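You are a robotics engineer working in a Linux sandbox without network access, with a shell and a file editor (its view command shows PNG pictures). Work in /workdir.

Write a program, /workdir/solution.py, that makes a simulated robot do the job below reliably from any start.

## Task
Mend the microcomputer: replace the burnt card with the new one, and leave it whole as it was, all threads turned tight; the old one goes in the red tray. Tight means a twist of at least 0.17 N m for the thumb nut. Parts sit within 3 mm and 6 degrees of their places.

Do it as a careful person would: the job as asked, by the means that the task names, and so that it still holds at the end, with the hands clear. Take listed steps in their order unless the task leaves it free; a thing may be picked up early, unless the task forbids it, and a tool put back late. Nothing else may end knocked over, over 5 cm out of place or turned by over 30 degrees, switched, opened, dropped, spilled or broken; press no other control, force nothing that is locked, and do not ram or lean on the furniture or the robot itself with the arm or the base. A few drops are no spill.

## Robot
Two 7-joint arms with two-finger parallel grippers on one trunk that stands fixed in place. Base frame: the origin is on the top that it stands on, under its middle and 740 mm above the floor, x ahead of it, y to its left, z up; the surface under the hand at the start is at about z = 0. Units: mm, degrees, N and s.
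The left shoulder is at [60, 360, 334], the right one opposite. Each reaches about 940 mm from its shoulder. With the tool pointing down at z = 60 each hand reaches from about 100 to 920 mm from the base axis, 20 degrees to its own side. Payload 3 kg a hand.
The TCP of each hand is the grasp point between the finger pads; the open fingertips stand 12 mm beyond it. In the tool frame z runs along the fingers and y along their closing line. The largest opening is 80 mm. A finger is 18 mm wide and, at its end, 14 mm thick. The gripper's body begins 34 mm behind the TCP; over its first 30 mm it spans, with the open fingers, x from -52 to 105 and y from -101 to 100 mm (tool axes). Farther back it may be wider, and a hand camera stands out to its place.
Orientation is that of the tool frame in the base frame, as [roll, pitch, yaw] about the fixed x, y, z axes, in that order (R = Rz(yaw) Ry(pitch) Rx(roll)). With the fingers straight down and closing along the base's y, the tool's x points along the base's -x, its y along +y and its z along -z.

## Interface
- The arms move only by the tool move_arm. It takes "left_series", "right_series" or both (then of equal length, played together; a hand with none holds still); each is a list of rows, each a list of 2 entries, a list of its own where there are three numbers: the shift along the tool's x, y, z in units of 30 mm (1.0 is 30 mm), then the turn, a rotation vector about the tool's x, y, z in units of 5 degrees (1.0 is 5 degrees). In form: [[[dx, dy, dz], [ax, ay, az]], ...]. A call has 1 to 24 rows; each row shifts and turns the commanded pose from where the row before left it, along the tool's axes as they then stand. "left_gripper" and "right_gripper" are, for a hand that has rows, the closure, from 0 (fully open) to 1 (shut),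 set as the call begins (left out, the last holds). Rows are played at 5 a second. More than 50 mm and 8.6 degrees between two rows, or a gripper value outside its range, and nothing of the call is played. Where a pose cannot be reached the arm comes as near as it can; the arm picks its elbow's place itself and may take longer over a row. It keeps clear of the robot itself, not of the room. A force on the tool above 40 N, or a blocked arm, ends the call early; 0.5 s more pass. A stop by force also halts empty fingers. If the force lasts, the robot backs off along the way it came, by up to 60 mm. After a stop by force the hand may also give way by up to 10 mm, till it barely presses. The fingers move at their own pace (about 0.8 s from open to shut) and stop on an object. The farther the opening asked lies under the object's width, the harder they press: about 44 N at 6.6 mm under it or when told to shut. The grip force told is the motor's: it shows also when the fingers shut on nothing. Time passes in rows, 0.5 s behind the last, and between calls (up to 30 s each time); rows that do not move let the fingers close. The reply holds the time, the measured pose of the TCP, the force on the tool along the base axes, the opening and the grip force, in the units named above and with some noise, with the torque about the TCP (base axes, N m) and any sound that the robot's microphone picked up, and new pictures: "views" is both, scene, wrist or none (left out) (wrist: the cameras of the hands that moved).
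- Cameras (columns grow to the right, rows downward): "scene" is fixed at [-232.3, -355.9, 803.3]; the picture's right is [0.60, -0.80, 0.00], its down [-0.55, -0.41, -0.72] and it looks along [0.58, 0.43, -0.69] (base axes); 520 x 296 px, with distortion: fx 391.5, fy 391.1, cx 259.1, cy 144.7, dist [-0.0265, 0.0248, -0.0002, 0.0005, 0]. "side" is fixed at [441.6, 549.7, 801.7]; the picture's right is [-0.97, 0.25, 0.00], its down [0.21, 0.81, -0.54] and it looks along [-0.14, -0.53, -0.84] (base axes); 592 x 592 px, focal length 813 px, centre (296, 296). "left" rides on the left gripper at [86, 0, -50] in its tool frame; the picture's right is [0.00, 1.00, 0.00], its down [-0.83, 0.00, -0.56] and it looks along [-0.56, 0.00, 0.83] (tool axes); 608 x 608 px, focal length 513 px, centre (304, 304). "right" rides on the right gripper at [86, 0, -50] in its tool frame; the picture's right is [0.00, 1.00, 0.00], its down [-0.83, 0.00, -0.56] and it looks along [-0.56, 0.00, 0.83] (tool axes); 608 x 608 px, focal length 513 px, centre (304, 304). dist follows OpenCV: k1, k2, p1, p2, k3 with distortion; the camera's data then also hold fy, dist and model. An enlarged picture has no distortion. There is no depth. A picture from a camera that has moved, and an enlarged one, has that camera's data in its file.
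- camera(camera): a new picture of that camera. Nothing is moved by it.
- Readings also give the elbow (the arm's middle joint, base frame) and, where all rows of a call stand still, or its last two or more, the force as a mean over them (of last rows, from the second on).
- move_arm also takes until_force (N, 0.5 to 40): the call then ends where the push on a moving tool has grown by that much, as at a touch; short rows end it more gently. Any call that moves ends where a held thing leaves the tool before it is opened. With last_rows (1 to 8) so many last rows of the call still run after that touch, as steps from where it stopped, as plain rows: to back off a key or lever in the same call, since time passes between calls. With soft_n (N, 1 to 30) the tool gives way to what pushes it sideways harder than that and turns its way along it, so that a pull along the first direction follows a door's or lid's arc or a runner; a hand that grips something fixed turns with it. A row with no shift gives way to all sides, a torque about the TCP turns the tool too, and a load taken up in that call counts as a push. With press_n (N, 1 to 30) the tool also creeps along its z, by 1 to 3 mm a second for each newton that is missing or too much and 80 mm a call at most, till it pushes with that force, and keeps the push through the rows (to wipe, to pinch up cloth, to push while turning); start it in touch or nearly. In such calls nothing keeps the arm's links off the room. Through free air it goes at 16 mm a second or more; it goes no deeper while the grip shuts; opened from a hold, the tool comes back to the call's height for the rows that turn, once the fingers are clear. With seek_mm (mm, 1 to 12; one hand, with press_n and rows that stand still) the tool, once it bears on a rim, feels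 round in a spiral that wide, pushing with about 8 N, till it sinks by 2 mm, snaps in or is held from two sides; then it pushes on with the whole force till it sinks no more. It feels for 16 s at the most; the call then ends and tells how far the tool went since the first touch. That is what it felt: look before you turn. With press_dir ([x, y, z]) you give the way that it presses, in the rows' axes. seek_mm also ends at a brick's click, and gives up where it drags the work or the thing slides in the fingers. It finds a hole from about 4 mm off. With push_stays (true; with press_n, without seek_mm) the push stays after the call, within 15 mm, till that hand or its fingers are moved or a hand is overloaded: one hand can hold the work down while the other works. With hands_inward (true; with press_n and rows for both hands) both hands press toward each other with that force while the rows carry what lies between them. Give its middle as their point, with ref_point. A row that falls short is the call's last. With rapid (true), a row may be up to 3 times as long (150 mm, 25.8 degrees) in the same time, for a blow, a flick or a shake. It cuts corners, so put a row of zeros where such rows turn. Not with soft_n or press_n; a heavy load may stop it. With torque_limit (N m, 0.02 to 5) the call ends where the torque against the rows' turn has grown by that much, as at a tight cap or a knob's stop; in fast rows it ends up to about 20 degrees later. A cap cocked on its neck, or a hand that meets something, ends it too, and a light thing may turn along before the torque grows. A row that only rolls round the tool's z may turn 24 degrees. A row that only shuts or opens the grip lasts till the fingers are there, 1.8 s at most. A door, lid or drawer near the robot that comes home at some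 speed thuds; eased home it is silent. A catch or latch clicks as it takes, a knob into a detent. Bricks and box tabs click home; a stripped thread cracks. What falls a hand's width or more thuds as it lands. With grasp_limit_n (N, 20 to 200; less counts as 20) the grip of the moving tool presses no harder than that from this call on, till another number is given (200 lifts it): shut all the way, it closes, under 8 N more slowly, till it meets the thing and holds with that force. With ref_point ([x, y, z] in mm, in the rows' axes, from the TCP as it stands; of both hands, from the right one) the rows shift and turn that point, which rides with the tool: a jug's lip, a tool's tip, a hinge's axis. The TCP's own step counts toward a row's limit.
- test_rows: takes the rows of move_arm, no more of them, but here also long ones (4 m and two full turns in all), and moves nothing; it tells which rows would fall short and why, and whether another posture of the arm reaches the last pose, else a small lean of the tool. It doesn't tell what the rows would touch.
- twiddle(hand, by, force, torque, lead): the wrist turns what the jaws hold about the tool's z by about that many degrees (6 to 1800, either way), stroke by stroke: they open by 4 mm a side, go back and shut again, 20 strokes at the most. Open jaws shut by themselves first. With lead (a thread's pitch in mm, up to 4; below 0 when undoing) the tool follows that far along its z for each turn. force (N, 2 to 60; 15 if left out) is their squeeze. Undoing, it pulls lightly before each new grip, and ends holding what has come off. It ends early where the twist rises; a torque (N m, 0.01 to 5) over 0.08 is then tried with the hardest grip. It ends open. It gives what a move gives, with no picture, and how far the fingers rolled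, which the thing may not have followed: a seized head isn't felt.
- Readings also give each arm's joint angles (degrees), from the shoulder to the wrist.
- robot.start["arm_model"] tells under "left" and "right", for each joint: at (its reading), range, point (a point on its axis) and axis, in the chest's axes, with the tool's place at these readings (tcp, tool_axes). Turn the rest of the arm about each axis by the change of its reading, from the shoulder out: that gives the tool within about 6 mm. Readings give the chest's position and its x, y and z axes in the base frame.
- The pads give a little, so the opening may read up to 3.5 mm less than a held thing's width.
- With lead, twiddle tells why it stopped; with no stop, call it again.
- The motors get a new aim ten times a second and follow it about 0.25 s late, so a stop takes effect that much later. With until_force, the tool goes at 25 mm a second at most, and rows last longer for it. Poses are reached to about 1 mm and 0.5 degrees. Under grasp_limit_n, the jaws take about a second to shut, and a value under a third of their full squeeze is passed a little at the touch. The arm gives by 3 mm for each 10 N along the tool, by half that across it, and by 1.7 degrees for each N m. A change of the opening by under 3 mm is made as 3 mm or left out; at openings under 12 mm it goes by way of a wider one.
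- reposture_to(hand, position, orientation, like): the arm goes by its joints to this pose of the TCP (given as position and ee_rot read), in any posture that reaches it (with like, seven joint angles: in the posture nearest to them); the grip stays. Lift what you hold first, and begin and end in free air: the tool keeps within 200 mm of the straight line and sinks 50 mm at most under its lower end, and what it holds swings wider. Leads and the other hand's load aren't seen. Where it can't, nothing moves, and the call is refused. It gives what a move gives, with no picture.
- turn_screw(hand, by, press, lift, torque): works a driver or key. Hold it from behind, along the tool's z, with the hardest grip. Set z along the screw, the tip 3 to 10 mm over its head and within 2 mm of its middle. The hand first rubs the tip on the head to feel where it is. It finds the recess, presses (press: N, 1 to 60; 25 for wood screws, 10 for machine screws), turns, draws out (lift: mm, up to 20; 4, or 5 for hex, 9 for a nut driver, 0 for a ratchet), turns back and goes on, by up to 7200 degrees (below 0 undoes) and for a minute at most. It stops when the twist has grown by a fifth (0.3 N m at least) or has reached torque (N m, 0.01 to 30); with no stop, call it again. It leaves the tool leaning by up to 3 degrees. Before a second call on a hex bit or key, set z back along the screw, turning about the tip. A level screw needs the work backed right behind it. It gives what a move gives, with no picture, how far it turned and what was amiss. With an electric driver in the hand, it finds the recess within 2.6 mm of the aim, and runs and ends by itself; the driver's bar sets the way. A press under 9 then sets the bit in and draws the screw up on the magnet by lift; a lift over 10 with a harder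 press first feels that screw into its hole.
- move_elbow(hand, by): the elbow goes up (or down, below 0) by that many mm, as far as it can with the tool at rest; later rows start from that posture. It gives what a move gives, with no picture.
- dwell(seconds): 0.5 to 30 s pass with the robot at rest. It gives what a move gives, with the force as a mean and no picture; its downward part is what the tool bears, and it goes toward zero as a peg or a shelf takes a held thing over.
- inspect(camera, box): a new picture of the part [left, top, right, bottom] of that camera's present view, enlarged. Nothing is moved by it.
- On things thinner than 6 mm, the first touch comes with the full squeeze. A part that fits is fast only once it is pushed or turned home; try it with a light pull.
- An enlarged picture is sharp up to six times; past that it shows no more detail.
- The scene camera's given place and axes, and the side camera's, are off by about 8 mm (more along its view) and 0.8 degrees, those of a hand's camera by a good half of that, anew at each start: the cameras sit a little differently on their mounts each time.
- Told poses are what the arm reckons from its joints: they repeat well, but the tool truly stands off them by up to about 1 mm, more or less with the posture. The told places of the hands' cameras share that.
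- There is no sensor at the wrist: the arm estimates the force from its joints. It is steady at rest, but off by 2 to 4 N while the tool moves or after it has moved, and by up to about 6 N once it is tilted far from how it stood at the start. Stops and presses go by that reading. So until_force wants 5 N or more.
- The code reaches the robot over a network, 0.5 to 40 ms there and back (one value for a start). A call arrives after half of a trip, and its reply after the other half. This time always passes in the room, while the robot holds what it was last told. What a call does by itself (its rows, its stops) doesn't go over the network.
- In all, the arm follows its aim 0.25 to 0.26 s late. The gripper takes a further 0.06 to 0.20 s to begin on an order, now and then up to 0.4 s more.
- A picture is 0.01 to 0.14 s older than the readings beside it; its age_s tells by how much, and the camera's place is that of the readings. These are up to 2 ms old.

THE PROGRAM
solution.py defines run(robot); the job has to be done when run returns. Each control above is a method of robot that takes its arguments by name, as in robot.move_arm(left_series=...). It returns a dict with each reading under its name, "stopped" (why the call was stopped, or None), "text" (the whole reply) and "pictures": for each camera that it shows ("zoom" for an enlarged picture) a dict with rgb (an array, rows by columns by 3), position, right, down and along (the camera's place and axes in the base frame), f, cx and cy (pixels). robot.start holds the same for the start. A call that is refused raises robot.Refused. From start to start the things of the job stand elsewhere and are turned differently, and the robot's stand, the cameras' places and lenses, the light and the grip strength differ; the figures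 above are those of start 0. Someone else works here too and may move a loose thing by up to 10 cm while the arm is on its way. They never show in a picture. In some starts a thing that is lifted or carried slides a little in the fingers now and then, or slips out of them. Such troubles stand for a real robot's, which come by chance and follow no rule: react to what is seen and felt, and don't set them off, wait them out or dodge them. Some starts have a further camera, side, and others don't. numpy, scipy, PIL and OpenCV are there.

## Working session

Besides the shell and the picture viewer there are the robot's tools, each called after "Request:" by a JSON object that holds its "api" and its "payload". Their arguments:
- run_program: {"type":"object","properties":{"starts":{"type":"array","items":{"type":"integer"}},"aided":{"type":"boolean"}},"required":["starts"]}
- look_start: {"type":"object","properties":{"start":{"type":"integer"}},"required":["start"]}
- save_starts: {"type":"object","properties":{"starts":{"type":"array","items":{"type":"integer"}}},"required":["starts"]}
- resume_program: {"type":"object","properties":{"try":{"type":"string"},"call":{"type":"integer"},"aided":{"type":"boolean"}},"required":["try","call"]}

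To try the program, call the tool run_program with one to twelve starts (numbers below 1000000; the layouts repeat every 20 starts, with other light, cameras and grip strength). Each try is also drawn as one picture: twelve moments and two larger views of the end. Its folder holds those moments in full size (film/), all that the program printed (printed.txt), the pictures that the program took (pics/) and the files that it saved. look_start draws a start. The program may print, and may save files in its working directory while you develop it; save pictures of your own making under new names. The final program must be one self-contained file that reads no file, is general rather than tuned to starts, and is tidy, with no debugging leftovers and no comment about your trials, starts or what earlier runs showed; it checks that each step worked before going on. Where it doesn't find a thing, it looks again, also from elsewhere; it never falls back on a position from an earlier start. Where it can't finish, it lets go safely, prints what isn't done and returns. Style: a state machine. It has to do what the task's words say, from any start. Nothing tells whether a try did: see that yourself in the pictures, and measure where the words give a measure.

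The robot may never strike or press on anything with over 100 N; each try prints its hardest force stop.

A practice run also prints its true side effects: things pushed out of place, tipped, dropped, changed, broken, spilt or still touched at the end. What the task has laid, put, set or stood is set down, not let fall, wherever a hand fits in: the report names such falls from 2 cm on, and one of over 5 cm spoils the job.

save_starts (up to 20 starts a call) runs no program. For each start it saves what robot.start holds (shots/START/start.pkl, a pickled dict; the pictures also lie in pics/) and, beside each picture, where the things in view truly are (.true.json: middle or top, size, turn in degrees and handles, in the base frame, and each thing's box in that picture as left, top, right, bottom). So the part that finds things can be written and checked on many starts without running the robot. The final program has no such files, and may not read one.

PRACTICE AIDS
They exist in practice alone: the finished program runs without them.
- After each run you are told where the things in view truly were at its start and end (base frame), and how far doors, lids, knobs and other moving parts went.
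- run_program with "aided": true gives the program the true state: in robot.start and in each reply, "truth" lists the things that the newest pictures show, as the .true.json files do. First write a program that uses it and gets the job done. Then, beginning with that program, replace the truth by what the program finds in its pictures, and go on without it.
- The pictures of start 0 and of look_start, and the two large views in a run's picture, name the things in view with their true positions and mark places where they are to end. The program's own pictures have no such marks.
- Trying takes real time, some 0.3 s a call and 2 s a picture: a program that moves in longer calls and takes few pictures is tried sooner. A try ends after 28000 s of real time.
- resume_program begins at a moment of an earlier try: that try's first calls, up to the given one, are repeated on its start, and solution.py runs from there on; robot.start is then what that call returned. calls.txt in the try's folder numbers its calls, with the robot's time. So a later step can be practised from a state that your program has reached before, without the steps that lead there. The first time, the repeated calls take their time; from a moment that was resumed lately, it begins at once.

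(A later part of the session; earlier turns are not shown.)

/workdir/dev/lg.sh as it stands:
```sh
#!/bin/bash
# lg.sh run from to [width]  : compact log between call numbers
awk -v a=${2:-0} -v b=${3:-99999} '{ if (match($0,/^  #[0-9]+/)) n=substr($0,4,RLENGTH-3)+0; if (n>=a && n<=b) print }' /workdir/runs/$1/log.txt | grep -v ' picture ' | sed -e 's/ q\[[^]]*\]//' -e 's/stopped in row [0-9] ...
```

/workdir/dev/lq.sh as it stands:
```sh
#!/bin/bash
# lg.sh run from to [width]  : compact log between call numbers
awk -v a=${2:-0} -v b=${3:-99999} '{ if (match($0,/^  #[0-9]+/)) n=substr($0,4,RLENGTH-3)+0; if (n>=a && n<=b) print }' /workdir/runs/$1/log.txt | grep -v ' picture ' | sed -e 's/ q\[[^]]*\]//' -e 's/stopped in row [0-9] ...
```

Request:
{"api": "run_program", "payload": {"starts": [152,153,154,155,156,157,159,160,162,163,164,165]}}

```text
start 152: the program ran to its end; ended at 761 s after 437 calls; force stops 0; side effects: none; picture: runs/036_start152/film.png
truly, at the start (base frame, mm): cage lid middle [230.0, 40.0, 115.0], turned -90.0 degrees; processor card middle [230.0, 82.0, 66.0], turned -90.0 degrees; new card middle [269.0, 215.0, 41.0], turned -66.0 degrees; program card middle [230.0, 26.0, 66.0], turned -90.0 degrees; serial card middle [230.0, -2.0, 66.0], turned -90.0 degrees; thumb nut middle [230.0, 112.0, 114.0], turned -90.0 degrees; thumb nut middle [230.0, -32.0, 114.0], turned -90.0 degrees; burnt card middle [230.0, 54.0, 66.0], turned -90.0 degrees; red tray top [247.0, -162.0, 4.0], turned 0.0 degrees; leaflet middle [501.0, 22.0, 133.0], turned -106.0 degrees; leaflet middle [590.0, -470.0, 133.0], turned -90.0 degrees; white rig board middle [373.0, -310.0, 11.0], turned -88.0 degrees
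truly, at the end (base frame, mm): cage lid middle [227.0, 37.0, 115.0], turned -89.0 degrees; processor card middle [226.0, 80.0, 66.0], turned -89.0 degrees; new card middle [227.0, 52.0, 66.0], turned -89.0 degrees; program card middle [227.0, 24.0, 66.0], turned -89.0 degrees; serial card middle [228.0, -4.0, 66.0], turned -89.0 degrees; thumb nut middle [225.0, 110.0, 114.0], turned -107.0 degrees; thumb nut middle [228.0, -34.0, 114.0], turned -134.0 degrees; burnt card middle [243.0, -172.0, 7.0], turned -121.0 degrees; red tray top [247.0, -163.0, 4.0], turned 0.0 degrees; black cartridge middle [220.0, -926.0, 9.0], turned -84.0 degrees; pink chip case middle [217.0, -1004.0, 10.0], turned -95.0 degrees; white kit box left side middle [108.0, -1082.0, 2.0], turned to 0.0 degrees (shut 90.0, open 0.0); white kit box left back ear middle [203.0, -1082.0, 2.0], turned to 0.0 degrees (shut 90.0, open 0.0); white kit box left front ear middle [10.0, -1082.0, 2.0], turned to -0.0 degrees (shut 90.0, open 0.0)
truly, parts that move: white kit box left side turns from 90 (shut) to 0 (open) degrees: 0 at the start, 0 to 0 on the way, 0 at the end; white kit box left back ear turns from 90 (shut) to 0 (open) degrees: 0 at the start, 0 to 0 on the way, 0 at the end; white kit box left front ear turns from 90 (shut) to 0 (open) degrees: -0 at the start, -0 to -0 on the way, -0 at the end
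The microcomputer is mended.

start 153: the program ran to its end; ended at 748 s after 434 calls; force stops 0; side effects: none; picture: runs/036_start153/film.png
truly, at the start (base frame, mm): cage lid middle [280.0, 40.0, 115.0], turned -90.0 degrees; processor card middle [280.0, 82.0, 66.0], turned -90.0 degrees; new card middle [292.0, 207.0, 41.0], turned -72.0 degrees; program card middle [280.0, 26.0, 66.0], turned -90.0 degrees; serial card middle [280.0, -2.0, 66.0], turned -90.0 degrees; thumb nut middle [280.0, 112.0, 114.0], turned -90.0 degrees; thumb nut middle [280.0, -32.0, 114.0], turned -90.0 degrees; burnt card middle [280.0, 54.0, 66.0], turned -90.0 degrees; red tray top [332.0, -161.0, 4.0], turned 86.0 degrees; leaflet middle [577.0, 145.0, 133.0], turned -71.0 degrees; leaflet middle [640.0, -470.0, 133.0], turned -90.0 degrees; white rig board middle [423.0, -310.0, 11.0], turned -88.0 degrees
truly, at the end (base frame, mm): cage lid middle [280.0, 37.0, 115.0], turned -89.0 degrees; processor card middle [280.0, 80.0, 66.0], turned -89.0 degrees; new card middle [280.0, 52.0, 66.0], turned -89.0 degrees; program card middle [281.0, 24.0, 66.0], turned -89.0 degrees; serial card middle [281.0, -4.0, 66.0], turned -89.0 degrees; thumb nut middle [279.0, 110.0, 114.0], turned 147.0 degrees; thumb nut middle [282.0, -34.0, 114.0], turned -97.0 degrees; burnt card middle [328.0, -173.0, 7.0], turned -114.0 degrees; red tray top [332.0, -161.0, 4.0], turned 86.0 degrees; black cartridge middle [270.0, -926.0, 9.0], turned -84.0 degrees; white kit box left side middle [159.0, -1082.0, 2.0], turned to 0.0 degrees (shut 90.0, open 0.0); white kit box left front ear middle [61.0, -1082.0, 2.0], turned to -0.0 degrees (shut 90.0, open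 0.0); pink chip case middle [267.0, -1004.0, 10.0], turned -95.0 degrees; white kit box left back ear middle [254.0, -1082.0, 2.0], turned to 0.0 degrees (shut 90.0, open 0.0)
truly, parts that move: white kit box left side turns from 90 (shut) to 0 (open) degrees: 0 at the start, 0 to 0 on the way, 0 at the end; white kit box left back ear turns from 90 (shut) to 0 (open) degrees: 0 at the start, 0 to 0 on the way, 0 at the end; white kit box left front ear turns from 90 (shut) to 0 (open) degrees: -0 at the start, -0 to -0 on the way, -0 at the end
The microcomputer is mended.

start 154: the program ran to its end; ended at 807 s after 452 calls; force stops 0; side effects: none; picture: runs/036_start154/film.png
truly, at the start (base frame, mm): cage lid middle [230.0, -10.0, 115.0], turned -90.0 degrees; processor card middle [230.0, 32.0, 66.0], turned -90.0 degrees; new card middle [145.0, 135.0, 41.0], turned -127.0 degrees; program card middle [230.0, -24.0, 66.0], turned -90.0 degrees; serial card middle [230.0, -52.0, 66.0], turned -90.0 degrees; thumb nut middle [230.0, 62.0, 114.0], turned -90.0 degrees; thumb nut middle [230.0, -82.0, 114.0], turned -90.0 degrees; burnt card middle [230.0, 4.0, 66.0], turned -90.0 degrees; red tray top [290.0, -223.0, 4.0], turned 96.0 degrees; leaflet middle [544.0, -53.0, 133.0], turned -77.0 degrees; white rig board middle [373.0, -360.0, 11.0], turned -88.0 degrees; leaflet middle [590.0, -520.0, 133.0], turned -90.0 degrees; red rig board middle [283.0, -360.0, 11.0], turned -93.0 degrees; red tray middle [290.0, -223.0, 13.0], turned -84.0 degrees; nylon spacer middle [211.0, -307.0, 8.0], turned -90.0 degrees; nylon spacer middle [207.0, -350.0, 8.0], turned -90.0 degrees
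truly, at the end (base frame, mm): cage lid middle [228.0, -9.0, 115.0], turned -91.0 degrees; processor card middle [229.0, 33.0, 66.0], turned -91.0 degrees; new card middle [229.0, 5.0, 66.0], turned -91.0 degrees; program card middle [228.0, -23.0, 66.0], turned -91.0 degrees; serial card middle [227.0, -51.0, 66.0], turned -91.0 degrees; thumb nut middle [230.0, 63.0, 114.0], turned -120.0 degrees; thumb nut middle [227.0, -81.0, 114.0], turned -86.0 degrees; burnt card middle [287.0, -236.0, 7.0], turned -102.0 degrees; red tray top [290.0, -223.0, 4.0], turned 96.0 degrees; black cartridge middle [220.0, -976.0, 9.0], turned -84.0 degrees; pink chip case middle [217.0, -1054.0, 10.0], turned -95.0 degrees; white kit box left side middle [108.0, -1132.0, 2.0], turned to 0.0 degrees (shut 90.0, open 0.0); white kit box left back ear middle [203.0, -1132.0, 2.0], turned to 0.0 degrees (shut 90.0, open 0.0)
truly, parts that move: white kit box left side turns from 90 (shut) to 0 (open) degrees: 0 at the start, 0 to 0 on the way, 0 at the end; white kit box left back ear turns from 90 (shut) to 0 (open) degrees: 0 at the start, 0 to 0 on the way, 0 at the end
put the new card in its slot: the new card slipped out of the fingers
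The microcomputer is mended.

start 155: the program ran to its end; ended at 956 s after 517 calls; force stops 0; side effects: none; picture: runs/036_start155/film.png
truly, at the start (base frame, mm): cage lid middle [180.0, -10.0, 115.0], turned -90.0 degrees; processor card middle [180.0, 32.0, 66.0], turned -90.0 degrees; new card middle [128.0, 171.0, 41.0], turned -86.0 degrees; program card middle [180.0, -24.0, 66.0], turned -90.0 degrees; serial card middle [180.0, -52.0, 66.0], turned -90.0 degrees; thumb nut middle [180.0, 62.0, 114.0], turned -90.0 degrees; thumb nut middle [180.0, -82.0, 114.0], turned -90.0 degrees; burnt card middle [180.0, 4.0, 66.0], turned -90.0 degrees; red tray top [140.0, -199.0, 4.0], turned 114.0 degrees; leaflet middle [540.0, -520.0, 133.0], turned -90.0 degrees; leaflet middle [417.0, -26.0, 133.0], turned -72.0 degrees; white rig board middle [323.0, -360.0, 11.0], turned -88.0 degrees; red rig board middle [233.0, -360.0, 11.0], turned -93.0 degrees
truly, at the end (base frame, mm): cage lid middle [179.0, -10.0, 115.0], turned -91.0 degrees; processor card middle [180.0, 32.0, 66.0], turned -91.0 degrees; new card middle [179.0, 4.0, 66.0], turned -91.0 degrees; program card middle [179.0, -24.0, 66.0], turned -91.0 degrees; serial card middle [178.0, -52.0, 66.0], turned -91.0 degrees; thumb nut middle [180.0, 62.0, 114.0], turned -89.0 degrees; thumb nut middle [178.0, -82.0, 114.0], turned -127.0 degrees; burnt card middle [140.0, -206.0, 7.0], turned -62.0 degrees; red tray top [140.0, -199.0, 4.0], turned 114.0 degrees; black cartridge middle [170.0, -976.0, 9.0], turned -84.0 degrees; pink chip case middle [167.0, -1054.0, 10.0], turned -95.0 degrees; white kit box left back ear middle [153.0, -1132.0, 2.0], turned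 to 0.0 degrees (shut 90.0, open 0.0); white kit box left side middle [58.0, -1132.0, 2.0], turned to 0.0 degrees (shut 90.0, open 0.0)
truly, parts that move: white kit box left back ear turns from 90 (shut) to 0 (open) degrees: 0 at the start, 0 to 0 on the way, 0 at the end; white kit box left side turns from 90 (shut) to 0 (open) degrees: 0 at the start, 0 to 0 on the way, 0 at the end
lay the burnt card in the tray: something was in the way of the left hand
put the new card in its slot: the new card slipped out of the fingers
put the lid on: the lid slipped out of the fingers
set the left nut on its stud: the left nut slipped out of the fingers
The microcomputer is mended.

start 156: the program ran to its end; ended at 816 s after 486 calls; force stops 0; side effects: none; picture: runs/036_start156/film.png
truly, at the start (base frame, mm): cage lid middle [280.0, 90.0, 115.0], turned -90.0 degrees; processor card middle [280.0, 132.0, 66.0], turned -90.0 degrees; new card middle [152.0, 185.0, 41.0], turned -81.0 degrees; program card middle [280.0, 76.0, 66.0], turned -90.0 degrees; serial card middle [280.0, 48.0, 66.0], turned -90.0 degrees; thumb nut middle [280.0, 162.0, 114.0], turned -90.0 degrees; thumb nut middle [280.0, 18.0, 114.0], turned -90.0 degrees; burnt card middle [280.0, 104.0, 66.0], turned -90.0 degrees; red tray top [326.0, -106.0, 4.0], turned 92.0 degrees; leaflet middle [575.0, 127.0, 133.0], turned -108.0 degrees; white rig board middle [423.0, -260.0, 11.0], turned -88.0 degrees; leaflet middle [640.0, -420.0, 133.0], turned -90.0 degrees; red tray middle [326.0, -106.0, 13.0], turned -88.0 degrees
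truly, at the end (base frame, mm): cage lid middle [276.0, 89.0, 115.0], turned -89.0 degrees; processor card middle [275.0, 131.0, 66.0], turned -89.0 degrees; new card middle [275.0, 104.0, 66.0], turned -89.0 degrees; program card middle [276.0, 76.0, 66.0], turned -89.0 degrees; serial card middle [277.0, 48.0, 66.0], turned -89.0 degrees; thumb nut middle [274.0, 162.0, 114.0], turned -179.0 degrees; thumb nut middle [277.0, 18.0, 114.0], turned -168.0 degrees; burnt card middle [321.0, -117.0, 7.0], turned -116.0 degrees; red tray top [326.0, -106.0, 4.0], turned 92.0 degrees; white kit box left side middle [158.0, -1032.0, 2.0], turned to 0.0 degrees (shut 90.0, open 0.0); white kit box left front ear middle [60.0, -1032.0, 2.0], turned to -0.0 degrees (shut 90.0, open 0.0); pink chip case middle [267.0, -954.0, 10.0], turned -95.0 degrees; black cartridge middle [270.0, -876.0, 9.0], turned -84.0 degrees; white kit box left back ear middle [253.0, -1032.0, 2.0], turned to 0.0 degrees (shut 90.0, open 0.0); white kit box middle [158.0, -1140.0, 2.0], turned -90.0 degrees; white kit box front wall middle [63.0, -1140.0, 2.0], turned to -0.0 degrees (shut 90.0, open 0.0)
truly, parts that move: white kit box left side turns from 90 (shut) to 0 (open) degrees: 0 at the start, 0 to 0 on the way, 0 at the end; white kit box left front ear turns from 90 (shut) to 0 (open) degrees: -0 at the start, -0 to -0 on the way, -0 at the end; white kit box left back ear turns from 90 (shut) to 0 (open) degrees: 0 at the start, 0 to 0 on the way, 0 at the end; white kit box front wall turns from 90 (shut) to 0 (open) degrees: -0 at the start, -0 to -0 on the way, -0 at the end
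set the left nut on its stud: the left nut slipped out of the fingers
The microcomputer is mended.

start 157: the program ran to its end; ended at 778 s after 459 calls; force stops 0; side effects: none; picture: runs/036_start157/film.png
truly, at the start (base frame, mm): cage lid middle [230.0, 40.0, 115.0], turned -90.0 degrees; processor card middle [230.0, 82.0, 66.0], turned -90.0 degrees; new card middle [313.0, 206.0, 41.0], turned -126.0 degrees; program card middle [230.0, 26.0, 66.0], turned -90.0 degrees; serial card middle [230.0, -2.0, 66.0], turned -90.0 degrees; thumb nut middle [230.0, 112.0, 114.0], turned -90.0 degrees; thumb nut middle [230.0, -32.0, 114.0], turned -90.0 degrees; burnt card middle [230.0, 54.0, 66.0], turned -90.0 degrees; red tray top [305.0, -158.0, 4.0], turned 111.0 degrees; leaflet middle [553.0, 69.0, 133.0], turned -94.0 degrees; card stand middle [313.0, 207.0, 22.0], turned -126.0 degrees; leaflet middle [590.0, -470.0, 133.0], turned -90.0 degrees; card cage middle [230.0, 40.0, 58.0], turned -90.0 degrees; white rig board middle [373.0, -310.0, 11.0], turned -88.0 degrees
truly, at the end (base frame, mm): cage lid middle [227.0, 37.0, 115.0], turned -90.0 degrees; processor card middle [227.0, 80.0, 66.0], turned -90.0 degrees; new card middle [227.0, 52.0, 66.0], turned -90.0 degrees; program card middle [227.0, 24.0, 66.0], turned -90.0 degrees; serial card middle [227.0, -4.0, 66.0], turned -90.0 degrees; thumb nut middle [227.0, 110.0, 114.0], turned -161.0 degrees; thumb nut middle [227.0, -34.0, 114.0], turned 139.0 degrees; burnt card middle [299.0, -169.0, 7.0], turned -116.0 degrees; red tray top [305.0, -158.0, 4.0], turned 111.0 degrees; black cartridge middle [220.0, -926.0, 9.0], turned -84.0 degrees; pink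 chip case middle [217.0, -1004.0, 10.0], turned -95.0 degrees; white kit box left side middle [108.0, -1082.0, 2.0], turned to 0.0 degrees (shut 90.0, open 0.0); white kit box left back ear middle [203.0, -1082.0, 2.0], turned to 0.0 degrees (shut 90.0, open 0.0); white kit box left front ear middle [10.0, -1082.0, 2.0], turned to -0.0 degrees (shut 90.0, open 0.0)
truly, parts that move: white kit box left side turns from 90 (shut) to 0 (open) degrees: 0 at the start, 0 to 0 on the way, 0 at the end; white kit box left back ear turns from 90 (shut) to 0 (open) degrees: 0 at the start, 0 to 0 on the way, 0 at the end; white kit box left front ear turns from 90 (shut) to 0 (open) degrees: -0 at the start, -0 to -0 on the way, -0 at the end
put the new card in its slot: the new card does not go into its slot
The microcomputer is mended.

start 159: the program ran to its end; ended at 893 s after 460 calls; force stops 0; side effects: none; picture: runs/036_start159/film.png
truly, at the start (base frame, mm): cage lid middle [230.0, 90.0, 115.0], turned -90.0 degrees; processor card middle [230.0, 132.0, 66.0], turned -90.0 degrees; new card middle [272.0, 271.0, 41.0], turned -87.0 degrees; program card middle [230.0, 76.0, 66.0], turned -90.0 degrees; serial card middle [230.0, 48.0, 66.0], turned -90.0 degrees; thumb nut middle [230.0, 162.0, 114.0], turned -90.0 degrees; thumb nut middle [230.0, 18.0, 114.0], turned -90.0 degrees; burnt card middle [230.0, 104.0, 66.0], turned -90.0 degrees; red tray top [176.0, -107.0, 4.0], turned 90.0 degrees; leaflet middle [517.0, 87.0, 133.0], turned -96.0 degrees; card stand middle [272.0, 271.0, 22.0], turned -87.0 degrees; white rig board middle [373.0, -260.0, 11.0], turned -88.0 degrees; card cage middle [230.0, 90.0,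 58.0], turned -90.0 degrees
truly, at the end (base frame, mm): cage lid middle [227.0, 90.0, 115.0], turned -88.0 degrees; processor card middle [226.0, 132.0, 66.0], turned -89.0 degrees; new card middle [227.0, 104.0, 66.0], turned -89.0 degrees; program card middle [227.0, 76.0, 66.0], turned -89.0 degrees; serial card middle [228.0, 48.0, 66.0], turned -89.0 degrees; thumb nut middle [225.0, 162.0, 114.0], turned 153.0 degrees; thumb nut middle [228.0, 18.0, 114.0], turned -153.0 degrees; burnt card middle [182.0, -123.0, 7.0], turned -68.0 degrees; red tray top [176.0, -107.0, 4.0], turned 90.0 degrees; pink chip case middle [217.0, -954.0, 10.0], turned -95.0 degrees; white kit box left side middle [109.0, -1032.0, 2.0], turned to 0.0 degrees (shut 90.0, open 0.0); black cartridge middle [220.0, -876.0, 9.0], turned -84.0 degrees; white kit box left back ear middle [204.0, -1032.0, 2.0], turned to 0.0 degrees (shut 90.0, open 0.0); white kit box left front ear middle [11.0, -1032.0, 2.0], turned to -0.0 degrees (shut 90.0, open 0.0); teal t-shirt middle [255.0, 790.0, 24.0], its own corners (two of the hem, then the upper outer ends) [[270.0, 781.0, 28.0], [63.0, 824.0, 2.0], [185.0, 892.0, 1.0], [265.0, 888.0, 69.0]], the middle of its top edge [187.0, 943.0, 24.0], 21% lying open; white kit box middle [109.0, -1140.0, 2.0], turned -90.0 degrees
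truly, parts that move: white kit box left lid wing turns from 90 (shut) to 0 (open) degrees: 0 at the start, 0 to 0 on the way, 0 at the end; white kit box left side turns from 90 (shut) to 0 (open) degrees: 0 at the start, 0 to 0 on the way, 0 at the end; white kit box left back ear turns from 90 (shut) to 0 (open) degrees: 0 at the start, 0 to 0 on the way, 0 at the end; white kit box left front ear turns from 90 (shut) to 0 (open) degrees: -0 at the start, -0 to -0 on the way, -0 at the end
set the left nut on its stud: the right hand did not get where it was sent
set the left nut on its stud: the right hand did not get where it was sent
The microcomputer is mended.

start 160: the program ran to its end; ended at 792 s after 435 calls; force stops 0; side effects: none; picture: runs/036_start160/film.png
truly, at the start (base frame, mm): cage lid middle [280.0, -10.0, 115.0], turned -90.0 degrees; processor card middle [280.0, 32.0, 66.0], turned -90.0 degrees; new card middle [276.0, 155.0, 41.0], turned -83.0 degrees; program card middle [280.0, -24.0, 66.0], turned -90.0 degrees; serial card middle [280.0, -52.0, 66.0], turned -90.0 degrees; thumb nut middle [280.0, 62.0, 114.0], turned -90.0 degrees; thumb nut middle [280.0, -82.0, 114.0], turned -90.0 degrees; burnt card middle [280.0, 4.0, 66.0], turned -90.0 degrees; red tray top [260.0, -205.0, 4.0], turned 100.0 degrees; leaflet middle [511.0, 106.0, 133.0], turned -103.0 degrees; white rig board middle [423.0, -360.0, 11.0], turned -88.0 degrees; leaflet middle [640.0, -520.0, 133.0], turned -90.0 degrees; red tray middle [260.0, -205.0, 13.0], turned -80.0 degrees
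truly, at the end (base frame, mm): cage lid middle [277.0, -12.0, 115.0], turned -92.0 degrees; processor card middle [278.0, 31.0, 66.0], turned -92.0 degrees; new card middle [278.0, 3.0, 66.0], turned -92.0 degrees; program card middle [277.0, -25.0, 66.0], turned -92.0 degrees; serial card middle [276.0, -53.0, 66.0], turned -92.0 degrees; thumb nut middle [279.0, 61.0, 114.0], turned -123.0 degrees; thumb nut middle [275.0, -83.0, 114.0], turned 159.0 degrees; burnt card middle [273.0, -217.0, 7.0], turned -50.0 degrees; red tray top [261.0, -205.0, 4.0], turned 100.0 degrees; black cartridge middle [270.0, -976.0, 9.0], turned -84.0 degrees; pink chip case middle [267.0, -1054.0, 10.0], turned -95.0 degrees; white kit box left side middle [158.0, -1132.0, 2.0], turned to 0.0 degrees (shut 90.0, open 0.0); white kit box left front ear middle [60.0, -1132.0, 2.0], turned to -0.0 degrees (shut 90.0, open 0.0)
truly, parts that move: white kit box left side turns from 90 (shut) to 0 (open) degrees: 0 at the start, 0 to 0 on the way, 0 at the end; white kit box left front ear turns from 90 (shut) to 0 (open) degrees: -0 at the start, -0 to -0 on the way, -0 at the end
The microcomputer is mended.

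start 162: the program ran to its end; ended at 756 s after 433 calls; force stops 0; side effects: none; picture: runs/036_start162/film.png
truly, at the start (base frame, mm): cage lid middle [280.0, 90.0, 115.0], turned -90.0 degrees; processor card middle [280.0, 132.0, 66.0], turned -90.0 degrees; new card middle [241.0, 236.0, 41.0], turned -92.0 degrees; program card middle [280.0, 76.0, 66.0], turned -90.0 degrees; serial card middle [280.0, 48.0, 66.0], turned -90.0 degrees; thumb nut middle [280.0, 162.0, 114.0], turned -90.0 degrees; thumb nut middle [280.0, 18.0, 114.0], turned -90.0 degrees; burnt card middle [280.0, 104.0, 66.0], turned -90.0 degrees; red tray top [213.0, -75.0, 4.0], turned 79.0 degrees; leaflet middle [616.0, 37.0, 133.0], turned -100.0 degrees; white rig board middle [423.0, -260.0, 11.0], turned -88.0 degrees; red rig board middle [333.0, -260.0, 11.0], turned -93.0 degrees
truly, at the end (base frame, mm): cage lid middle [280.0, 90.0, 115.0], turned -91.0 degrees; processor card middle [280.0, 132.0, 66.0], turned -91.0 degrees; new card middle [280.0, 104.0, 66.0], turned -91.0 degrees; program card middle [279.0, 76.0, 66.0], turned -91.0 degrees; serial card middle [278.0, 48.0, 66.0], turned -91.0 degrees; thumb nut middle [281.0, 162.0, 114.0], turned -35.0 degrees; thumb nut middle [278.0, 18.0, 114.0], turned -90.0 degrees; burnt card middle [217.0, -57.0, 9.0], turned 74.0 degrees; red tray top [213.0, -75.0, 4.0], turned 79.0 degrees; white kit box left side middle [159.0, -1032.0, 2.0], turned to 0.0 degrees (shut 90.0, open 0.0); white kit box left front ear middle [61.0, -1032.0, 2.0], turned to -0.0 degrees (shut 90.0, open 0.0); pink chip case middle [267.0, -954.0, 10.0], turned -95.0 degrees; black cartridge middle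 [270.0, -876.0, 9.0], turned -84.0 degrees; white kit box left back ear middle [254.0, -1032.0, 2.0], turned to 0.0 degrees (shut 90.0, open 0.0); white kit box middle [159.0, -1140.0, 2.0], turned -90.0 degrees; white kit box front wall middle [63.0, -1140.0, 2.0], turned to -0.0 degrees (shut 90.0, open 0.0)
truly, parts that move: white kit box left back ear turns from 90 (shut) to 0 (open) degrees: 0 at the start, 0 to 0 on the way, 0 at the end; white kit box left side turns from 90 (shut) to 0 (open) degrees: 0 at the start, 0 to 0 on the way, 0 at the end; white kit box left front ear turns from 90 (shut) to 0 (open) degrees: -0 at the start, -0 to -0 on the way, -0 at the end; white kit box front wall turns from 90 (shut) to 0 (open) degrees: -0 at the start, -0 to -0 on the way, -0 at the end
The microcomputer is mended.

start 163: the program ran to its end; ended at 794 s after 451 calls; force stops 0; side effects: none; picture: runs/036_start163/film.png
truly, at the start (base frame, mm): cage lid middle [230.0, -10.0, 115.0], turned -90.0 degrees; processor card middle [230.0, 32.0, 66.0], turned -90.0 degrees; new card middle [178.0, 128.0, 41.0], turned -95.0 degrees; program card middle [230.0, -24.0, 66.0], turned -90.0 degrees; serial card middle [230.0, -52.0, 66.0], turned -90.0 degrees; thumb nut middle [230.0, 62.0, 114.0], turned -90.0 degrees; thumb nut middle [230.0, -82.0, 114.0], turned -90.0 degrees; burnt card middle [230.0, 4.0, 66.0], turned -90.0 degrees; red tray top [195.0, -215.0, 4.0], turned 98.0 degrees; leaflet middle [570.0, 14.0, 133.0], turned -84.0 degrees; leaflet middle [590.0, -520.0, 133.0], turned -90.0 degrees; white rig board middle [373.0, -360.0, 11.0], turned -88.0 degrees; red rig board middle [283.0, -360.0,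 11.0], turned -93.0 degrees; card cage middle [230.0, -10.0, 58.0], turned -90.0 degrees; rig base middle [305.0, -520.0, 48.0], turned -90.0 degrees
truly, at the end (base frame, mm): cage lid middle [229.0, -13.0, 115.0], turned -88.0 degrees; processor card middle [228.0, 29.0, 66.0], turned -88.0 degrees; new card middle [229.0, 1.0, 66.0], turned -88.0 degrees; program card middle [230.0, -26.0, 66.0], turned -88.0 degrees; serial card middle [231.0, -54.0, 66.0], turned -88.0 degrees; thumb nut middle [227.0, 60.0, 114.0], turned 104.0 degrees; thumb nut middle [231.0, -84.0, 114.0], turned -125.0 degrees; burnt card middle [199.0, -228.0, 7.0], turned -70.0 degrees; red tray top [195.0, -216.0, 4.0], turned 98.0 degrees; black cartridge middle [220.0, -976.0, 9.0], turned -84.0 degrees; pink chip case middle [217.0, -1054.0, 10.0], turned -95.0 degrees; white kit box left side middle [108.0, -1132.0, 2.0], turned to 0.0 degrees (shut 90.0, open 0.0); white kit box left back ear middle [203.0, -1132.0, 2.0], turned to 0.0 degrees (shut 90.0, open 0.0); white kit box left front ear middle [10.0, -1132.0, 2.0], turned to -0.0 degrees (shut 90.0, open 0.0)
truly, parts that move: white kit box left side turns from 90 (shut) to 0 (open) degrees: 0 at the start, 0 to 0 on the way, 0 at the end; white kit box left front ear turns from 90 (shut) to 0 (open) degrees: -0 at the start, -0 to -0 on the way, -0 at the end; white kit box left back ear turns from 90 (shut) to 0 (open) degrees: 0 at the start, 0 to 0 on the way, 0 at the end
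lay the burnt card in the tray: something was in the way of the burnt card
set the left nut on its stud: the left nut is not where it was
The microcomputer is mended.

start 164: the program ran to its end; ended at 752 s after 432 calls; force stops 0; side effects: none; picture: runs/036_start164/film.png
truly, at the start (base frame, mm): cage lid middle [280.0, -10.0, 115.0], turned -90.0 degrees; processor card middle [280.0, 32.0, 66.0], turned -90.0 degrees; new card middle [180.0, 170.0, 41.0], turned -76.0 degrees; program card middle [280.0, -24.0, 66.0], turned -90.0 degrees; serial card middle [280.0, -52.0, 66.0], turned -90.0 degrees; thumb nut middle [280.0, 62.0, 114.0], turned -90.0 degrees; thumb nut middle [280.0, -82.0, 114.0], turned -90.0 degrees; burnt card middle [280.0, 4.0, 66.0], turned -90.0 degrees; red tray top [230.0, -189.0, 4.0], turned 70.0 degrees; leaflet middle [525.0, 114.0, 133.0], turned -106.0 degrees; white rig board middle [423.0, -360.0, 11.0], turned -88.0 degrees; leaflet middle [640.0, -520.0, 133.0], turned -90.0 degrees; card cage middle [280.0, -10.0, 58.0], turned -90.0 degrees; red rig board middle [333.0, -360.0, 11.0], turned -93.0 degrees
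truly, at the end (base frame, mm): cage lid middle [280.0, -9.0, 115.0], turned -91.0 degrees; processor card middle [280.0, 33.0, 66.0], turned -91.0 degrees; new card middle [280.0, 5.0, 66.0], turned -91.0 degrees; program card middle [279.0, -23.0, 66.0], turned -91.0 degrees; serial card middle [279.0, -51.0, 66.0], turned -91.0 degrees; thumb nut middle [281.0, 63.0, 114.0], turned -115.0 degrees; thumb nut middle [278.0, -81.0, 114.0], turned -92.0 degrees; burnt card middle [235.0, -202.0, 7.0], turned -68.0 degrees; red tray top [230.0, -189.0, 4.0], turned 70.0 degrees; black cartridge middle [270.0, -976.0, 9.0], turned -84.0 degrees; pink chip case middle [267.0, -1054.0, 10.0], turned -95.0 degrees; white kit box left side middle [159.0, -1132.0, 2.0], turned to 0.0 degrees (shut 90.0, open 0.0); white kit box left front ear middle [61.0, -1132.0, 2.0], turned to -0.0 degrees (shut 90.0, open 0.0)
truly, parts that move: white kit box left side turns from 90 (shut) to 0 (open) degrees: 0 at the start, 0 to 0 on the way, 0 at the end; white kit box left front ear turns from 90 (shut) to 0 (open) degrees: -0 at the start, -0 to -0 on the way, -0 at the end
The microcomputer is mended.

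start 165: the program ran to its end; ended at 769 s after 447 calls; force stops 0; side effects: none; picture: runs/036_start165/film.png
truly, at the start (base frame, mm): cage lid middle [230.0, -10.0, 115.0], turned -90.0 degrees; processor card middle [230.0, 32.0, 66.0], turned -90.0 degrees; new card middle [196.0, 158.0, 41.0], turned -74.0 degrees; program card middle [230.0, -24.0, 66.0], turned -90.0 degrees; serial card middle [230.0, -52.0, 66.0], turned -90.0 degrees; thumb nut middle [230.0, 62.0, 114.0], turned -90.0 degrees; thumb nut middle [230.0, -82.0, 114.0], turned -90.0 degrees; burnt card middle [230.0, 4.0, 66.0], turned -90.0 degrees; red tray top [259.0, -207.0, 4.0], turned 124.0 degrees; leaflet middle [544.0, 1.0, 133.0], turned -86.0 degrees; leaflet middle [590.0, -520.0, 133.0], turned -90.0 degrees; white rig board middle [373.0, -360.0, 11.0], turned -88.0 degrees; card cage middle [230.0, -10.0, 58.0], turned -90.0 degrees; red rig board middle [283.0, -360.0, 11.0], turned -93.0 degrees; red tray middle [259.0, -207.0, 13.0], turned -56.0 degrees
truly, at the end (base frame, mm): cage lid middle [230.0, -12.0, 115.0], turned -90.0 degrees; processor card middle [230.0, 31.0, 66.0], turned -90.0 degrees; new card middle [230.0, 3.0, 66.0], turned -90.0 degrees; program card middle [231.0, -25.0, 66.0], turned -90.0 degrees; serial card middle [231.0, -53.0, 66.0], turned -90.0 degrees; thumb nut middle [230.0, 61.0, 114.0], turned -106.0 degrees; thumb nut middle [231.0, -83.0, 114.0], turned 104.0 degrees; burnt card middle [252.0, -217.0, 7.0], turned -124.0 degrees; red tray top [259.0, -207.0, 4.0], turned 124.0 degrees; black cartridge middle [220.0, -976.0, 9.0], turned -84.0 degrees; pink chip case middle [217.0, -1054.0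, 10.0], turned -95.0 degrees; white kit box left side middle [108.0, -1132.0, 2.0], turned to 0.0 degrees (shut 90.0, open 0.0); white kit box left back ear middle [203.0, -1132.0, 2.0], turned to 0.0 degrees (shut 90.0, open 0.0)
truly, parts that move: white kit box left side turns from 90 (shut) to 0 (open) degrees: 0 at the start, 0 to 0 on the way, 0 at the end; white kit box left back ear turns from 90 (shut) to 0 (open) degrees: 0 at the start, 0 to 0 on the way, 0 at the end
The microcomputer is mended.
```

```bash
cd /workdir/dev; mkdir -p v36; cp vis.py lidvis.py arm.py things.py room.py job.py v36/; grep -l -i "leant" ../runs/036_*/log.txt; for s in 155 157 159 163; do echo == $s; grep -n -B5 -A2 "TROUBLE" ../runs/036_start$s/log.txt | grep -v -E "refit|in hand" | sed -e 's/ q\[[^]]*\]//' -e 's/stopped in row [0-9]* ([a-z]* hand): //' -e 's/the force on the tool changed by as much as was asked[^|]*/TOUCH/' | cut -c1-230; done
```

```text
== 155
338-  #208 t392.8 L feel<lower<scrap p[134.4 -187.4 68.8] y-65.4 F[0.7, 1.5, -0.8] T0.06 w35.0 
339-  #209 t394.9 L feel<lower<scrap p[134.4 -187.1 60.5] y-65.4 F[-0.4, 1.2, -0.2] T0.1 w35.0 stops so far: 1 | the arm was blocked (arm near the robot's body); the commanded pose is now the measured one
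340-    AT burnt card [ 143.6 -208.3   30.3] yaw 24.3 tilt 44.8
341-  #210 t395.8 L open<release<scrap p[134.4 -187.1 60.5] y-65.4 F[-0.4, 1.2, 0.1] T0.11 w49.9 stops so far: 1
342-  #211 t396.7 L go<release<scrap p[133.8 -184.8 67.8] y-65.4 F[0.0, 2.2, -1.3] T-0.03 w49.9 stops so far: 2 | the arm was blocked (arm near the robot's body); the commanded pose is now the measured one
343:TROUBLE lay the burnt card in the tray something was in the way of the left hand
344-  #212 t399.0 L feel<back_off p[133.8 -184.4 112.3] y-65.4 F[-0.2, 1.4, 0.0] T-0.01 w49.9 stops so far: 2
345-STATE lay the burnt card in the tray call 212
--
388-    hold [1.43 -0.39 10.32 | 154.72 0.57 89.77] lean 25.3 share 0.90
389-    AT new card [127.5 172.5  79.4] yaw 4.1 tilt 0.3
390-    routes [ 304.  300.  302.  338.  577.  577.  478.  302.  300.  340.  893. 1227.  649.  604.  521.  305.  290.]
391-  #243 t473.2 L go<rise<travel p[127.9 167.2 147.9] y-85.9 F[-2.4, 0.1, -0.8] T-0.28 w23.0 stops so far: 2
392-  #244 t473.6 L travel<insert p[131.1 163.8 147.8] y-85.8 F[-3.8, 0.8, -0.9] T-0.37 w0.0 stops so far: 2 | the held thing left the tool; the commanded pose is now the measured one
393:TROUBLE put the new card in its slot the new card slipped out of the fingers
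394-  #245 t476.0 L feel<back_off p[132.0 163.7 192.7] y-85.8 F[-2.2, 0.4, -1.6] T-0.28 w0.0 stops so far: 2
395-STATE put the new card in its slot call 245
--
544-    hold [-0.02 -0.26 30.24 | 179.62 0.02 89.95] lean 0.4 share 0.99
545-    AT lid [435.9 564.3  13.1] yaw 0.2 tilt 0.3
546-    routes [ 410.  421. 1027. 1150. 1332. 1135. 1087.  427.  415.  417.  442. 1258. 1375. 1279.  465.  414.  416.]
547-  #301 t580.1 L go<rise<travel p[435.9 564.0 72.6] y-89.8 F[-0.5, 2.4, -1.8] T-0.1 w13.1 stops so far: 2
548-  #302 t583.0 L travel<close p[477.3 355.9 209.2] y-90.2 F[-0.7, 2.8, -0.8] T-0.12 w0.0 stops so far: 2 | the held thing left the tool; the commanded pose is now the measured one
549:TROUBLE put the lid on the lid slipped out of the fingers
550-STATE put the lid on call 302
551-  #303 t584.4 L travel<views_of<locate p[474.8 359.9 164.4] y-59.9 F[-0.6, 0.8, -2.3] T-0.06 w79.4 stops so far: 2
--
787-  #426 picture {'camera': 'right'}
789-    hold [-1.65 0.40 2.54 | 169.19 -0.05 -89.93] lean -10.8 share 1.00
790-    AT left nut [323.8 342.2  17.9] yaw -0.3 tilt 1.1
791-  #427 t801.8 R go<rise<travel p[324.5 339.8 58.4] y89.8 F[0.3, 0.0, -0.7] T0.03 w12.9 stops so far: 2 | the held thing left the tool; the commanded pose is now the measured one
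792:TROUBLE set the left nut on its stud the left nut slipped out of the fingers
793-  #428 t802.7 R open<back_off p[324.5 340.0 58.5] y89.8 F[0.3, 0.1, -0.2] T0.02 w22.8 stops so far: 2
794-  #429 t805.0 R feel<back_off p[323.6 339.8 102.8] y89.8 F[-0.4, -0.1, -1.3] T0.07 w22.8 stops so far: 2
== 157
398-    AT cage [228.5  39.7  58. ] yaw 0.2 tilt 0.0
399-  #234 t413.2 R go<settle<insert p[228.9 54.6 150.6] y90.8 F[0.9, 0.1, -0.3] T0.23 w34.9 
400-  #235 t413.9 R go<settle<insert p[228.8 54.7 147.1] y90.7 F[0.8, -0.4, 0.8] T0.07 w34.9 
401-  #236 t414.6 R go<settle<insert p[229.7 55.2 145.3] y90.8 F[-0.2, 0.3, -0.6] T0.18 w34.9 
402-  #237 t416.7 R feel<insert p[229.4 55.3 136.0] y90.7 F[-0.3, 0.2, 0.6] T0.01 w34.9 TOUCH
403:TROUBLE put the new card in its slot the new card does not go into its slot
404-  #238 t420.8 R feel<lift<back_off p[229.2 55.3 181.1] y90.8 F[-0.1, 0.1, -0.3] T-0.1 w34.9 
405-  #239 picture {'camera': 'right'}
== 159
650-  #355 t634.6 R swing<use<take p[440.1 -359.7 400.0] y-0.1 F[-0.6, 0.3, -0.4] T0.09 w49.9 
651-  #356 t638.0 R swing<use<take p[228.3 88.4 359.6] y90.4 F[-0.9, -0.6, 0.3] T-0.05 w49.9 
652-    routes [ 289.  281.  293. 1256. 1315.  858.  282.  281.  280.  293.  311. 1362. 1406. 1289.  289.  280.  283.]
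653-  #357 t643.9 R travel<take<fetch p[308.0 346.1 149.9] y120.2 F[-1.3, 1.3, -0.5] T0.01 w36.1 right hand out of reach, approached as far as the arm can: row 19 (row 19: the arm would meet the other arm; short by 10.0 mm and 0.0
654-  #358 t662.9 R travel<take<fetch p[226.8 88.7 359.9] y90.6 F[0.0, 0.8, -1.0] T-0.11 w36.1 
655:TROUBLE set the left nut on its stud the right hand did not get where it was sent
656-  #359 t664.0 R open<back_off p[226.8 88.7 359.9] y90.6 F[-0.1, 0.7, -0.9] T-0.12 w46.0 
657-  #360 t665.4 R raise_elbow<back_off p[226.9 88.7 359.8] y90.6 F[0.0, 0.4, -0.1] T-0.02 w46.0 right hand out of reach, approached as far as the arm can: row 1
--
659-STATE set the left nut on its stud call 361
660-    grip right 14.7 tight 0 [307.79 356.67 17.98 | 180.00 0.00 -90.00]
661-    routes [ 285.  279.  298. 1197. 1265. 1027.  285.  279.  277.  290.  308. 1322. 1368. 1278.  289.  279.  281.]
662-  #362 t671.7 R travel<take<fetch p[308.8 347.0 149.8] y90.0 F[-0.2, -0.1, 0.8] T-0.17 w36.1 right hand out of reach, approached as far as the arm can: row 13 (row 13: the arm would meet the other arm; short by 9.0 mm and 0.0 
663-  #363 t687.0 R travel<take<fetch p[227.1 88.0 318.8] y90.6 F[0.0, 0.7, -0.2] T0.01 w36.1 
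664:TROUBLE set the left nut on its stud the right hand did not get where it was sent
665-  #364 t688.1 R open<back_off p[227.1 88.0 318.7] y90.6 F[-0.1, 0.7, -0.1] T0.01 w46.0 
666-  #365 t689.5 R raise_elbow<back_off p[227.3 87.9 318.7] y90.6 F[-0.4, -0.2, 0.0] T0.02 w46.0 right hand out of reach, approached as far as the arm can: row 1
--
668-STATE set the left nut on its stud call 366
669-    grip right 14.8 tight 0 [307.79 356.67 17.98 | 180.00 0.00 -30.00]
670-    routes [ 291.  286.  309. 1327. 1381.  871.  289.  286.  285.  304.  328. 1403. 1443. 1338.  294.  288.  300.]
671-  #367 t697.1 R travel<take<fetch p[309.1 346.4 149.9] y149.8 F[0.2, 0.3, 0.7] T-0.02 w36.1 right hand out of reach, approached as far as the arm can: row 20 (row 20: the arm would meet the other arm; short by 9.0 mm and 0.0 d
672-  #368 t713.8 R travel<take<fetch p[228.2 88.3 319.4] y90.9 F[-0.4, 1.7, -1.4] T0.06 w36.1 
673:TROUBLE set the left nut on its stud the right hand did not get where it was sent
674-  #369 t714.7 R open<back_off p[228.4 88.3 319.7] y90.9 F[-0.3, 1.5, -1.1] T0.05 w46.0 
675-  #370 t715.8 R raise_elbow<back_off p[229.2 88.3 319.7] y90.9 F[-1.0, 0.6, -1.5] T-0.06 w46.0 right hand out of reach, approached as far as the arm can: row 1
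--
677-STATE set the left nut on its stud call 371
678-    grip right 15.2 tight 0 [307.79 356.67 17.98 | -180.00 0.00 -120.00]
679-    routes [ 289.  286.  307. 1260. 1326. 1063.  290.  286.  284.  300.  321. 1358. 1406. 1329.  295.  286.  288.]
680-  #372 t723.0 R travel<take<fetch p[309.2 345.8 147.9] y59.8 F[-0.6, -0.3, 0.6] T0.01 w36.1 right hand out of reach, approached as far as the arm can: row 16 (row 16: the arm would meet the other arm; short by 9.0 mm and 0.0 d
681-  #373 t738.9 R travel<take<fetch p[228.3 88.0 319.3] y90.6 F[0.5, 0.8, -0.2] T0.04 w36.1 
682:TROUBLE set the left nut on its stud the right hand did not get where it was sent
683-  #374 t739.8 R open<back_off p[228.2 88.1 319.8] y90.6 F[0.4, 0.2, -0.4] T-0.03 w46.0 
684-  #375 t741.0 R raise_elbow<back_off p[228.0 88.1 319.7] y90.6 F[0.3, -0.8, 0.5] T-0.12 w46.0 right hand out of reach, approached as far as the arm can: row 1
== 163
313-  #193 t348.8 L go<descend<travel p[194.3 -197.9 99.8] y-92.4 F[-1.2, -0.2, 0.1] T0.26 w35.1 
314-  #194 picture {'camera': 'left'}
316-    AT red tray [ 195.8 -216.     4. ] yaw 7.4 tilt 0.0
317-  #195 t350.1 L feel<lower<scrap p[194.8 -198.5 96.2] y-92.5 F[-1.9, -6.1, 2.0] T0.44 w35.1 TOUCH
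318:TROUBLE lay the burnt card in the tray something was in the way of the burnt card
319-  #196 t354.2 L feel<lift<back_off p[195.3 -196.3 140.6] y-92.5 F[-0.4, -0.4, -0.9] T0.04 w35.1 
320-  #197 picture {'camera': 'left'}
--
645-  #357 t628.3 R swing<use<take p[230.1 -12.9 360.5] y91.9 F[1.3, 0.7, 0.9] T-0.01 w49.9 
646-  #358 t631.2 R travel<take<fetch p[277.2 194.3 148.8] y119.6 F[0.3, -1.2, 0.2] T0.03 w35.9 
647-  #359 t632.7 R go<travel<take p[276.2 196.3 62.9] y120.2 F[0.2, -0.6, 1.0] T0.14 w35.9 
648-  #360 picture {'camera': 'right'}
650:TROUBLE set the left nut on its stud the left nut is not where it was
651-  #361 t633.7 R open<back_off p[276.1 196.1 62.7] y120.2 F[0.2, -0.5, 0.9] T0.15 w46.0 
652-  #362 t636.0 R feel<back_off p[276.7 196.0 107.1] y120.2 F[-0.1, -0.5, -0.6] T0.06 w46.0 
```

```bash
cd /workdir/dev; grep -c TROUBLE ../runs/036_start159/log.txt; ./lq.sh 036_start159 376 402 230 | grep -v -E "routes|back_off"; echo; grep -E "spot" ../runs/036_*/log.txt | sed -e 's/.*start//' -e 's/\/log.txt: *spot//' | tr '\n' ' ' | cut -c1-2500
```

```text
4
STATE set the left nut on its stud call 376
grip right 15.3 tight 0 [307.79 356.67 17.98 | 180 0 -0]
#377 t752.4 R travel<take<fetch p[306.7 357.2 149.4] y180.2 F[-0.4, 0.1, 0.3] T-0.02 w36.1 
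#378 t753.2 R raise_elbow<travel<take p[306.9 357.3 149.7] y180.1 F[-0.3, 0.1, 0.2] T-0.03 w36.1 right hand out of reach, approached as far as the arm can: row 1
#379 t754.7 R go<travel<take p[307.1 357.4 62.7] y180.1 F[-1.2, 0.8, 1.8] T0.05 w36.1 
AT left nut [307.3 356.1   8.7] yaw -45.6 tilt 0.0
#381 t755.6 R go<approach<grasp p[307.9 355.7 54.0] y180.1 F[-0.8, 0.9, 0.5] T0.04 w36.1 
#382 t757.3 R feel<approach<grasp p[307.6 356.2 23.1] y180.1 F[-1.1, 0.8, -0.1] T0.0 w36.1 
#383 t758.6 R feel<approach<grasp p[306.7 356.4 18.4] y180.1 F[-0.5, 0.4, 0.7] T-0.09 w36.1 
#384 t759.9 R shut<grasp<take p[306.8 356.3 18.9] y179.6 F[-0.4, 0.3, 0.0] T-0.04 w23.1 
#385 t761.2 R feel<lift<take p[307.0 356.1 28.7] y179.6 F[0.3, -0.1, -1.6] T-0.03 w23.1 
hold [0.26 0.44 1.44 | 178.39 0.03 90] lean 1.6 share 0.93
AT left nut [307.  355.7  18.8] yaw -90.4 tilt 1.6
#387 t762.2 R go<rise<travel p[307.0 356.4 58.8] y179.6 F[1.3, 0.5, -2.4] T0.08 w23.1 
#388 t767.7 R travel<set_nut p[227.9 160.6 160.6] y91.2 F[-0.2, 0.7, -0.1] T-0.04 w23.1 
#389 t769.1 R raise_elbow<travel<set_nut p[228.2 161.0 161.0] y90.6 F[-0.2, -0.2, 0.2] T-0.03 w23.1 right hand out of reach, approached as far as the arm can: row 1
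#390 t770.0 R go<descend<travel p[227.2 161.1 153.4] y90.7 F[0.6, 1.4, 0.5] T-0.07 w23.1 
AT cage [226.3  88.9  58. ] yaw 0.2 tilt 0.0
AT lid [226.3  88.9 115.5] yaw 0.2 tilt 0.0
AT right nut [226.6  16.9 113.8] yaw 0.2 tilt 0.0
hold [1.43 0.79 1.73 | 178.40 -0.39 90.06] lean 1.6 share 0.91
AT left nut [226.5 159.6 143.2] yaw -179.4 tilt 0.2
#393 t771.6 R go<settle<set_nut p[227.4 161.8 142.5] y90.1 F[0.4, 0.4, 0.3] T-0.04 w23.1 
#394 t772.3 R go<settle<set_nut p[225.9 162.6 139.8] y90.2 F[0.1, 1.2, -0.5] T-0.04 w23.1 
#395 t773.0 R go<settle<set_nut p[227.3 161.8 137.5] y90.1 F[-0.3, 1.6, -0.1] T0.0 w23.1 
#396 t775.3 R feel<ease_on<set_nut p[227.1 162.3 129.9] y90.1 F[0.4, 1.0, 0.8] T-0.02 w22.7 TOUCH
AT left nut [226.3 160.8 119.7] yaw -179.9 tilt 0.0
#397 t776.2 R open<release<set_nut p[227.1 162.3 129.8] y90.1 F[0.3, 1.2, 0.6] T-0.01 w35.6 
#398 t777.4 R go<release<set_nut p[227.4 163.9 174.8] y90.1 F[-0.6, 0.6, 0.1] T-0.11 w35.6 
AT left nut [226.1 160.9 119.8] yaw 0.2 tilt 0.0
STATE tighten the left nut call 398
#399 t778.1 R travel<see_cage<tighten p[225.6 160.8 165.8] y90.5 F[-0.5, 0.8, 0.6] T-0.14 w35.6 
AT cage [226.5  88.8  58. ] yaw 0.3 tilt 0.0
AT lid [226.5  88.8 115.5] yaw 0.3 tilt 0.0
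AT right nut [227.   16.8 113.8] yaw 0.3 tilt 0.0
AT left nut [226.1 160.8 119.8] yaw 0.3 tilt 0.0
#401 t780.4 R roll_to<grip_on_stud<tighten p[225.6 161.2 165.3] y257.7 F[0.1, 1.1, 0.5] T-0.08 w32.8 
#402 t781.3 R go<grip_on_stud<tighten p[226.5 160.2 148.5] y256.7 F[-0.2, 1.1, 0.9] T0.05 w32.8 

152 [388.00 388.00 0.00 | 0.00 0.00 15.00] 152 [324.00 308.00 0.00 | 0.00 0.00 -135.00] 152 [484.00 436.00 0.00 | 0.00 0.00 -75.00] 153 [164.00 -124.00 0.00 | 0.00 0.00 -15.00] 153 [132.00 116.00 0.00 | 0.00 0.00 -150.00] 153 [452.00 -92.00 0.00 | 0.00 0.00 -90.00] 154 [436.00 356.00 0.00 | 0.00 0.00 30.00] 154 [276.00 196.00 0.00 | 0.00 0.00 -135.00] 154 [484.00 452.00 0.00 | 0.00 0.00 -15.00] 155 [452.00 420.00 0.00 | 0.00 0.00 15.00] 155 [324.00 340.00 0.00 | 0.00 0.00 -135.00] 155 [436.00 564.00 0.00 | 0.00 0.00 -90.00] 156 [164.00 -92.00 0.00 | 0.00 0.00 -60.00] 156 [324.00 292.00 0.00 | 0.00 0.00 -135.00] 156 [404.00 388.00 0.00 | 0.00 0.00 -75.00] 157 [116.00 -124.00 0.00 | 0.00 0.00 -90.00] 157 [324.00 308.00 0.00 | 0.00 0.00 -135.00] 157 [468.00 484.00 0.00 | 0.00 0.00 -75.00] 159 [452.00 500.00 0.00 | 0.00 0.00 15.00] 159 [308.00 356.00 0.00 | 0.00 0.00 -135.00] 159 [372.00 436.00 0.00 | 0.00 0.00 -45.00] 160 [116.00 -124.00 0.00 | 0.00 0.00 120.00] 160 [292.00 244.00 0.00 | 0.00 0.00 -135.00] 160 [356.00 324.00 0.00 | 0.00 0.00 -75.00] 162 [404.00 276.00 0.00 | 0.00 0.00 30.00] 162 [324.00 292.00 0.00 | 0.00 0.00 -135.00] 162 [452.00 388.00 0.00 | 0.00 0.00 -45.00] 163 [372.00 -156.00 0.00 | 0.00 0.00 0.00] 163 [276.00 196.00 0.00 | 0.00 0.00 -135.00] 163 [468.00 420.00 0.00 | 0.00 0.00 -90.00] 164 [132.00 -124.00 0.00 | 0.00 0.00 -105.00] 164 [292.00 196.00 0.00 | 0.00 0.00 -135.00] 164 [372.00 324.00 0.00 | 0.00 0.00 -105.00] 165 [388.00 -140.00 0.00 | 0.00 0.00 0.00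] 165 [292.00 228.00 0.00 | 0.00 0.00 -135.00] 165 [468.00 420.00 0.00 | 0.00 0.00 -90.00] 
```

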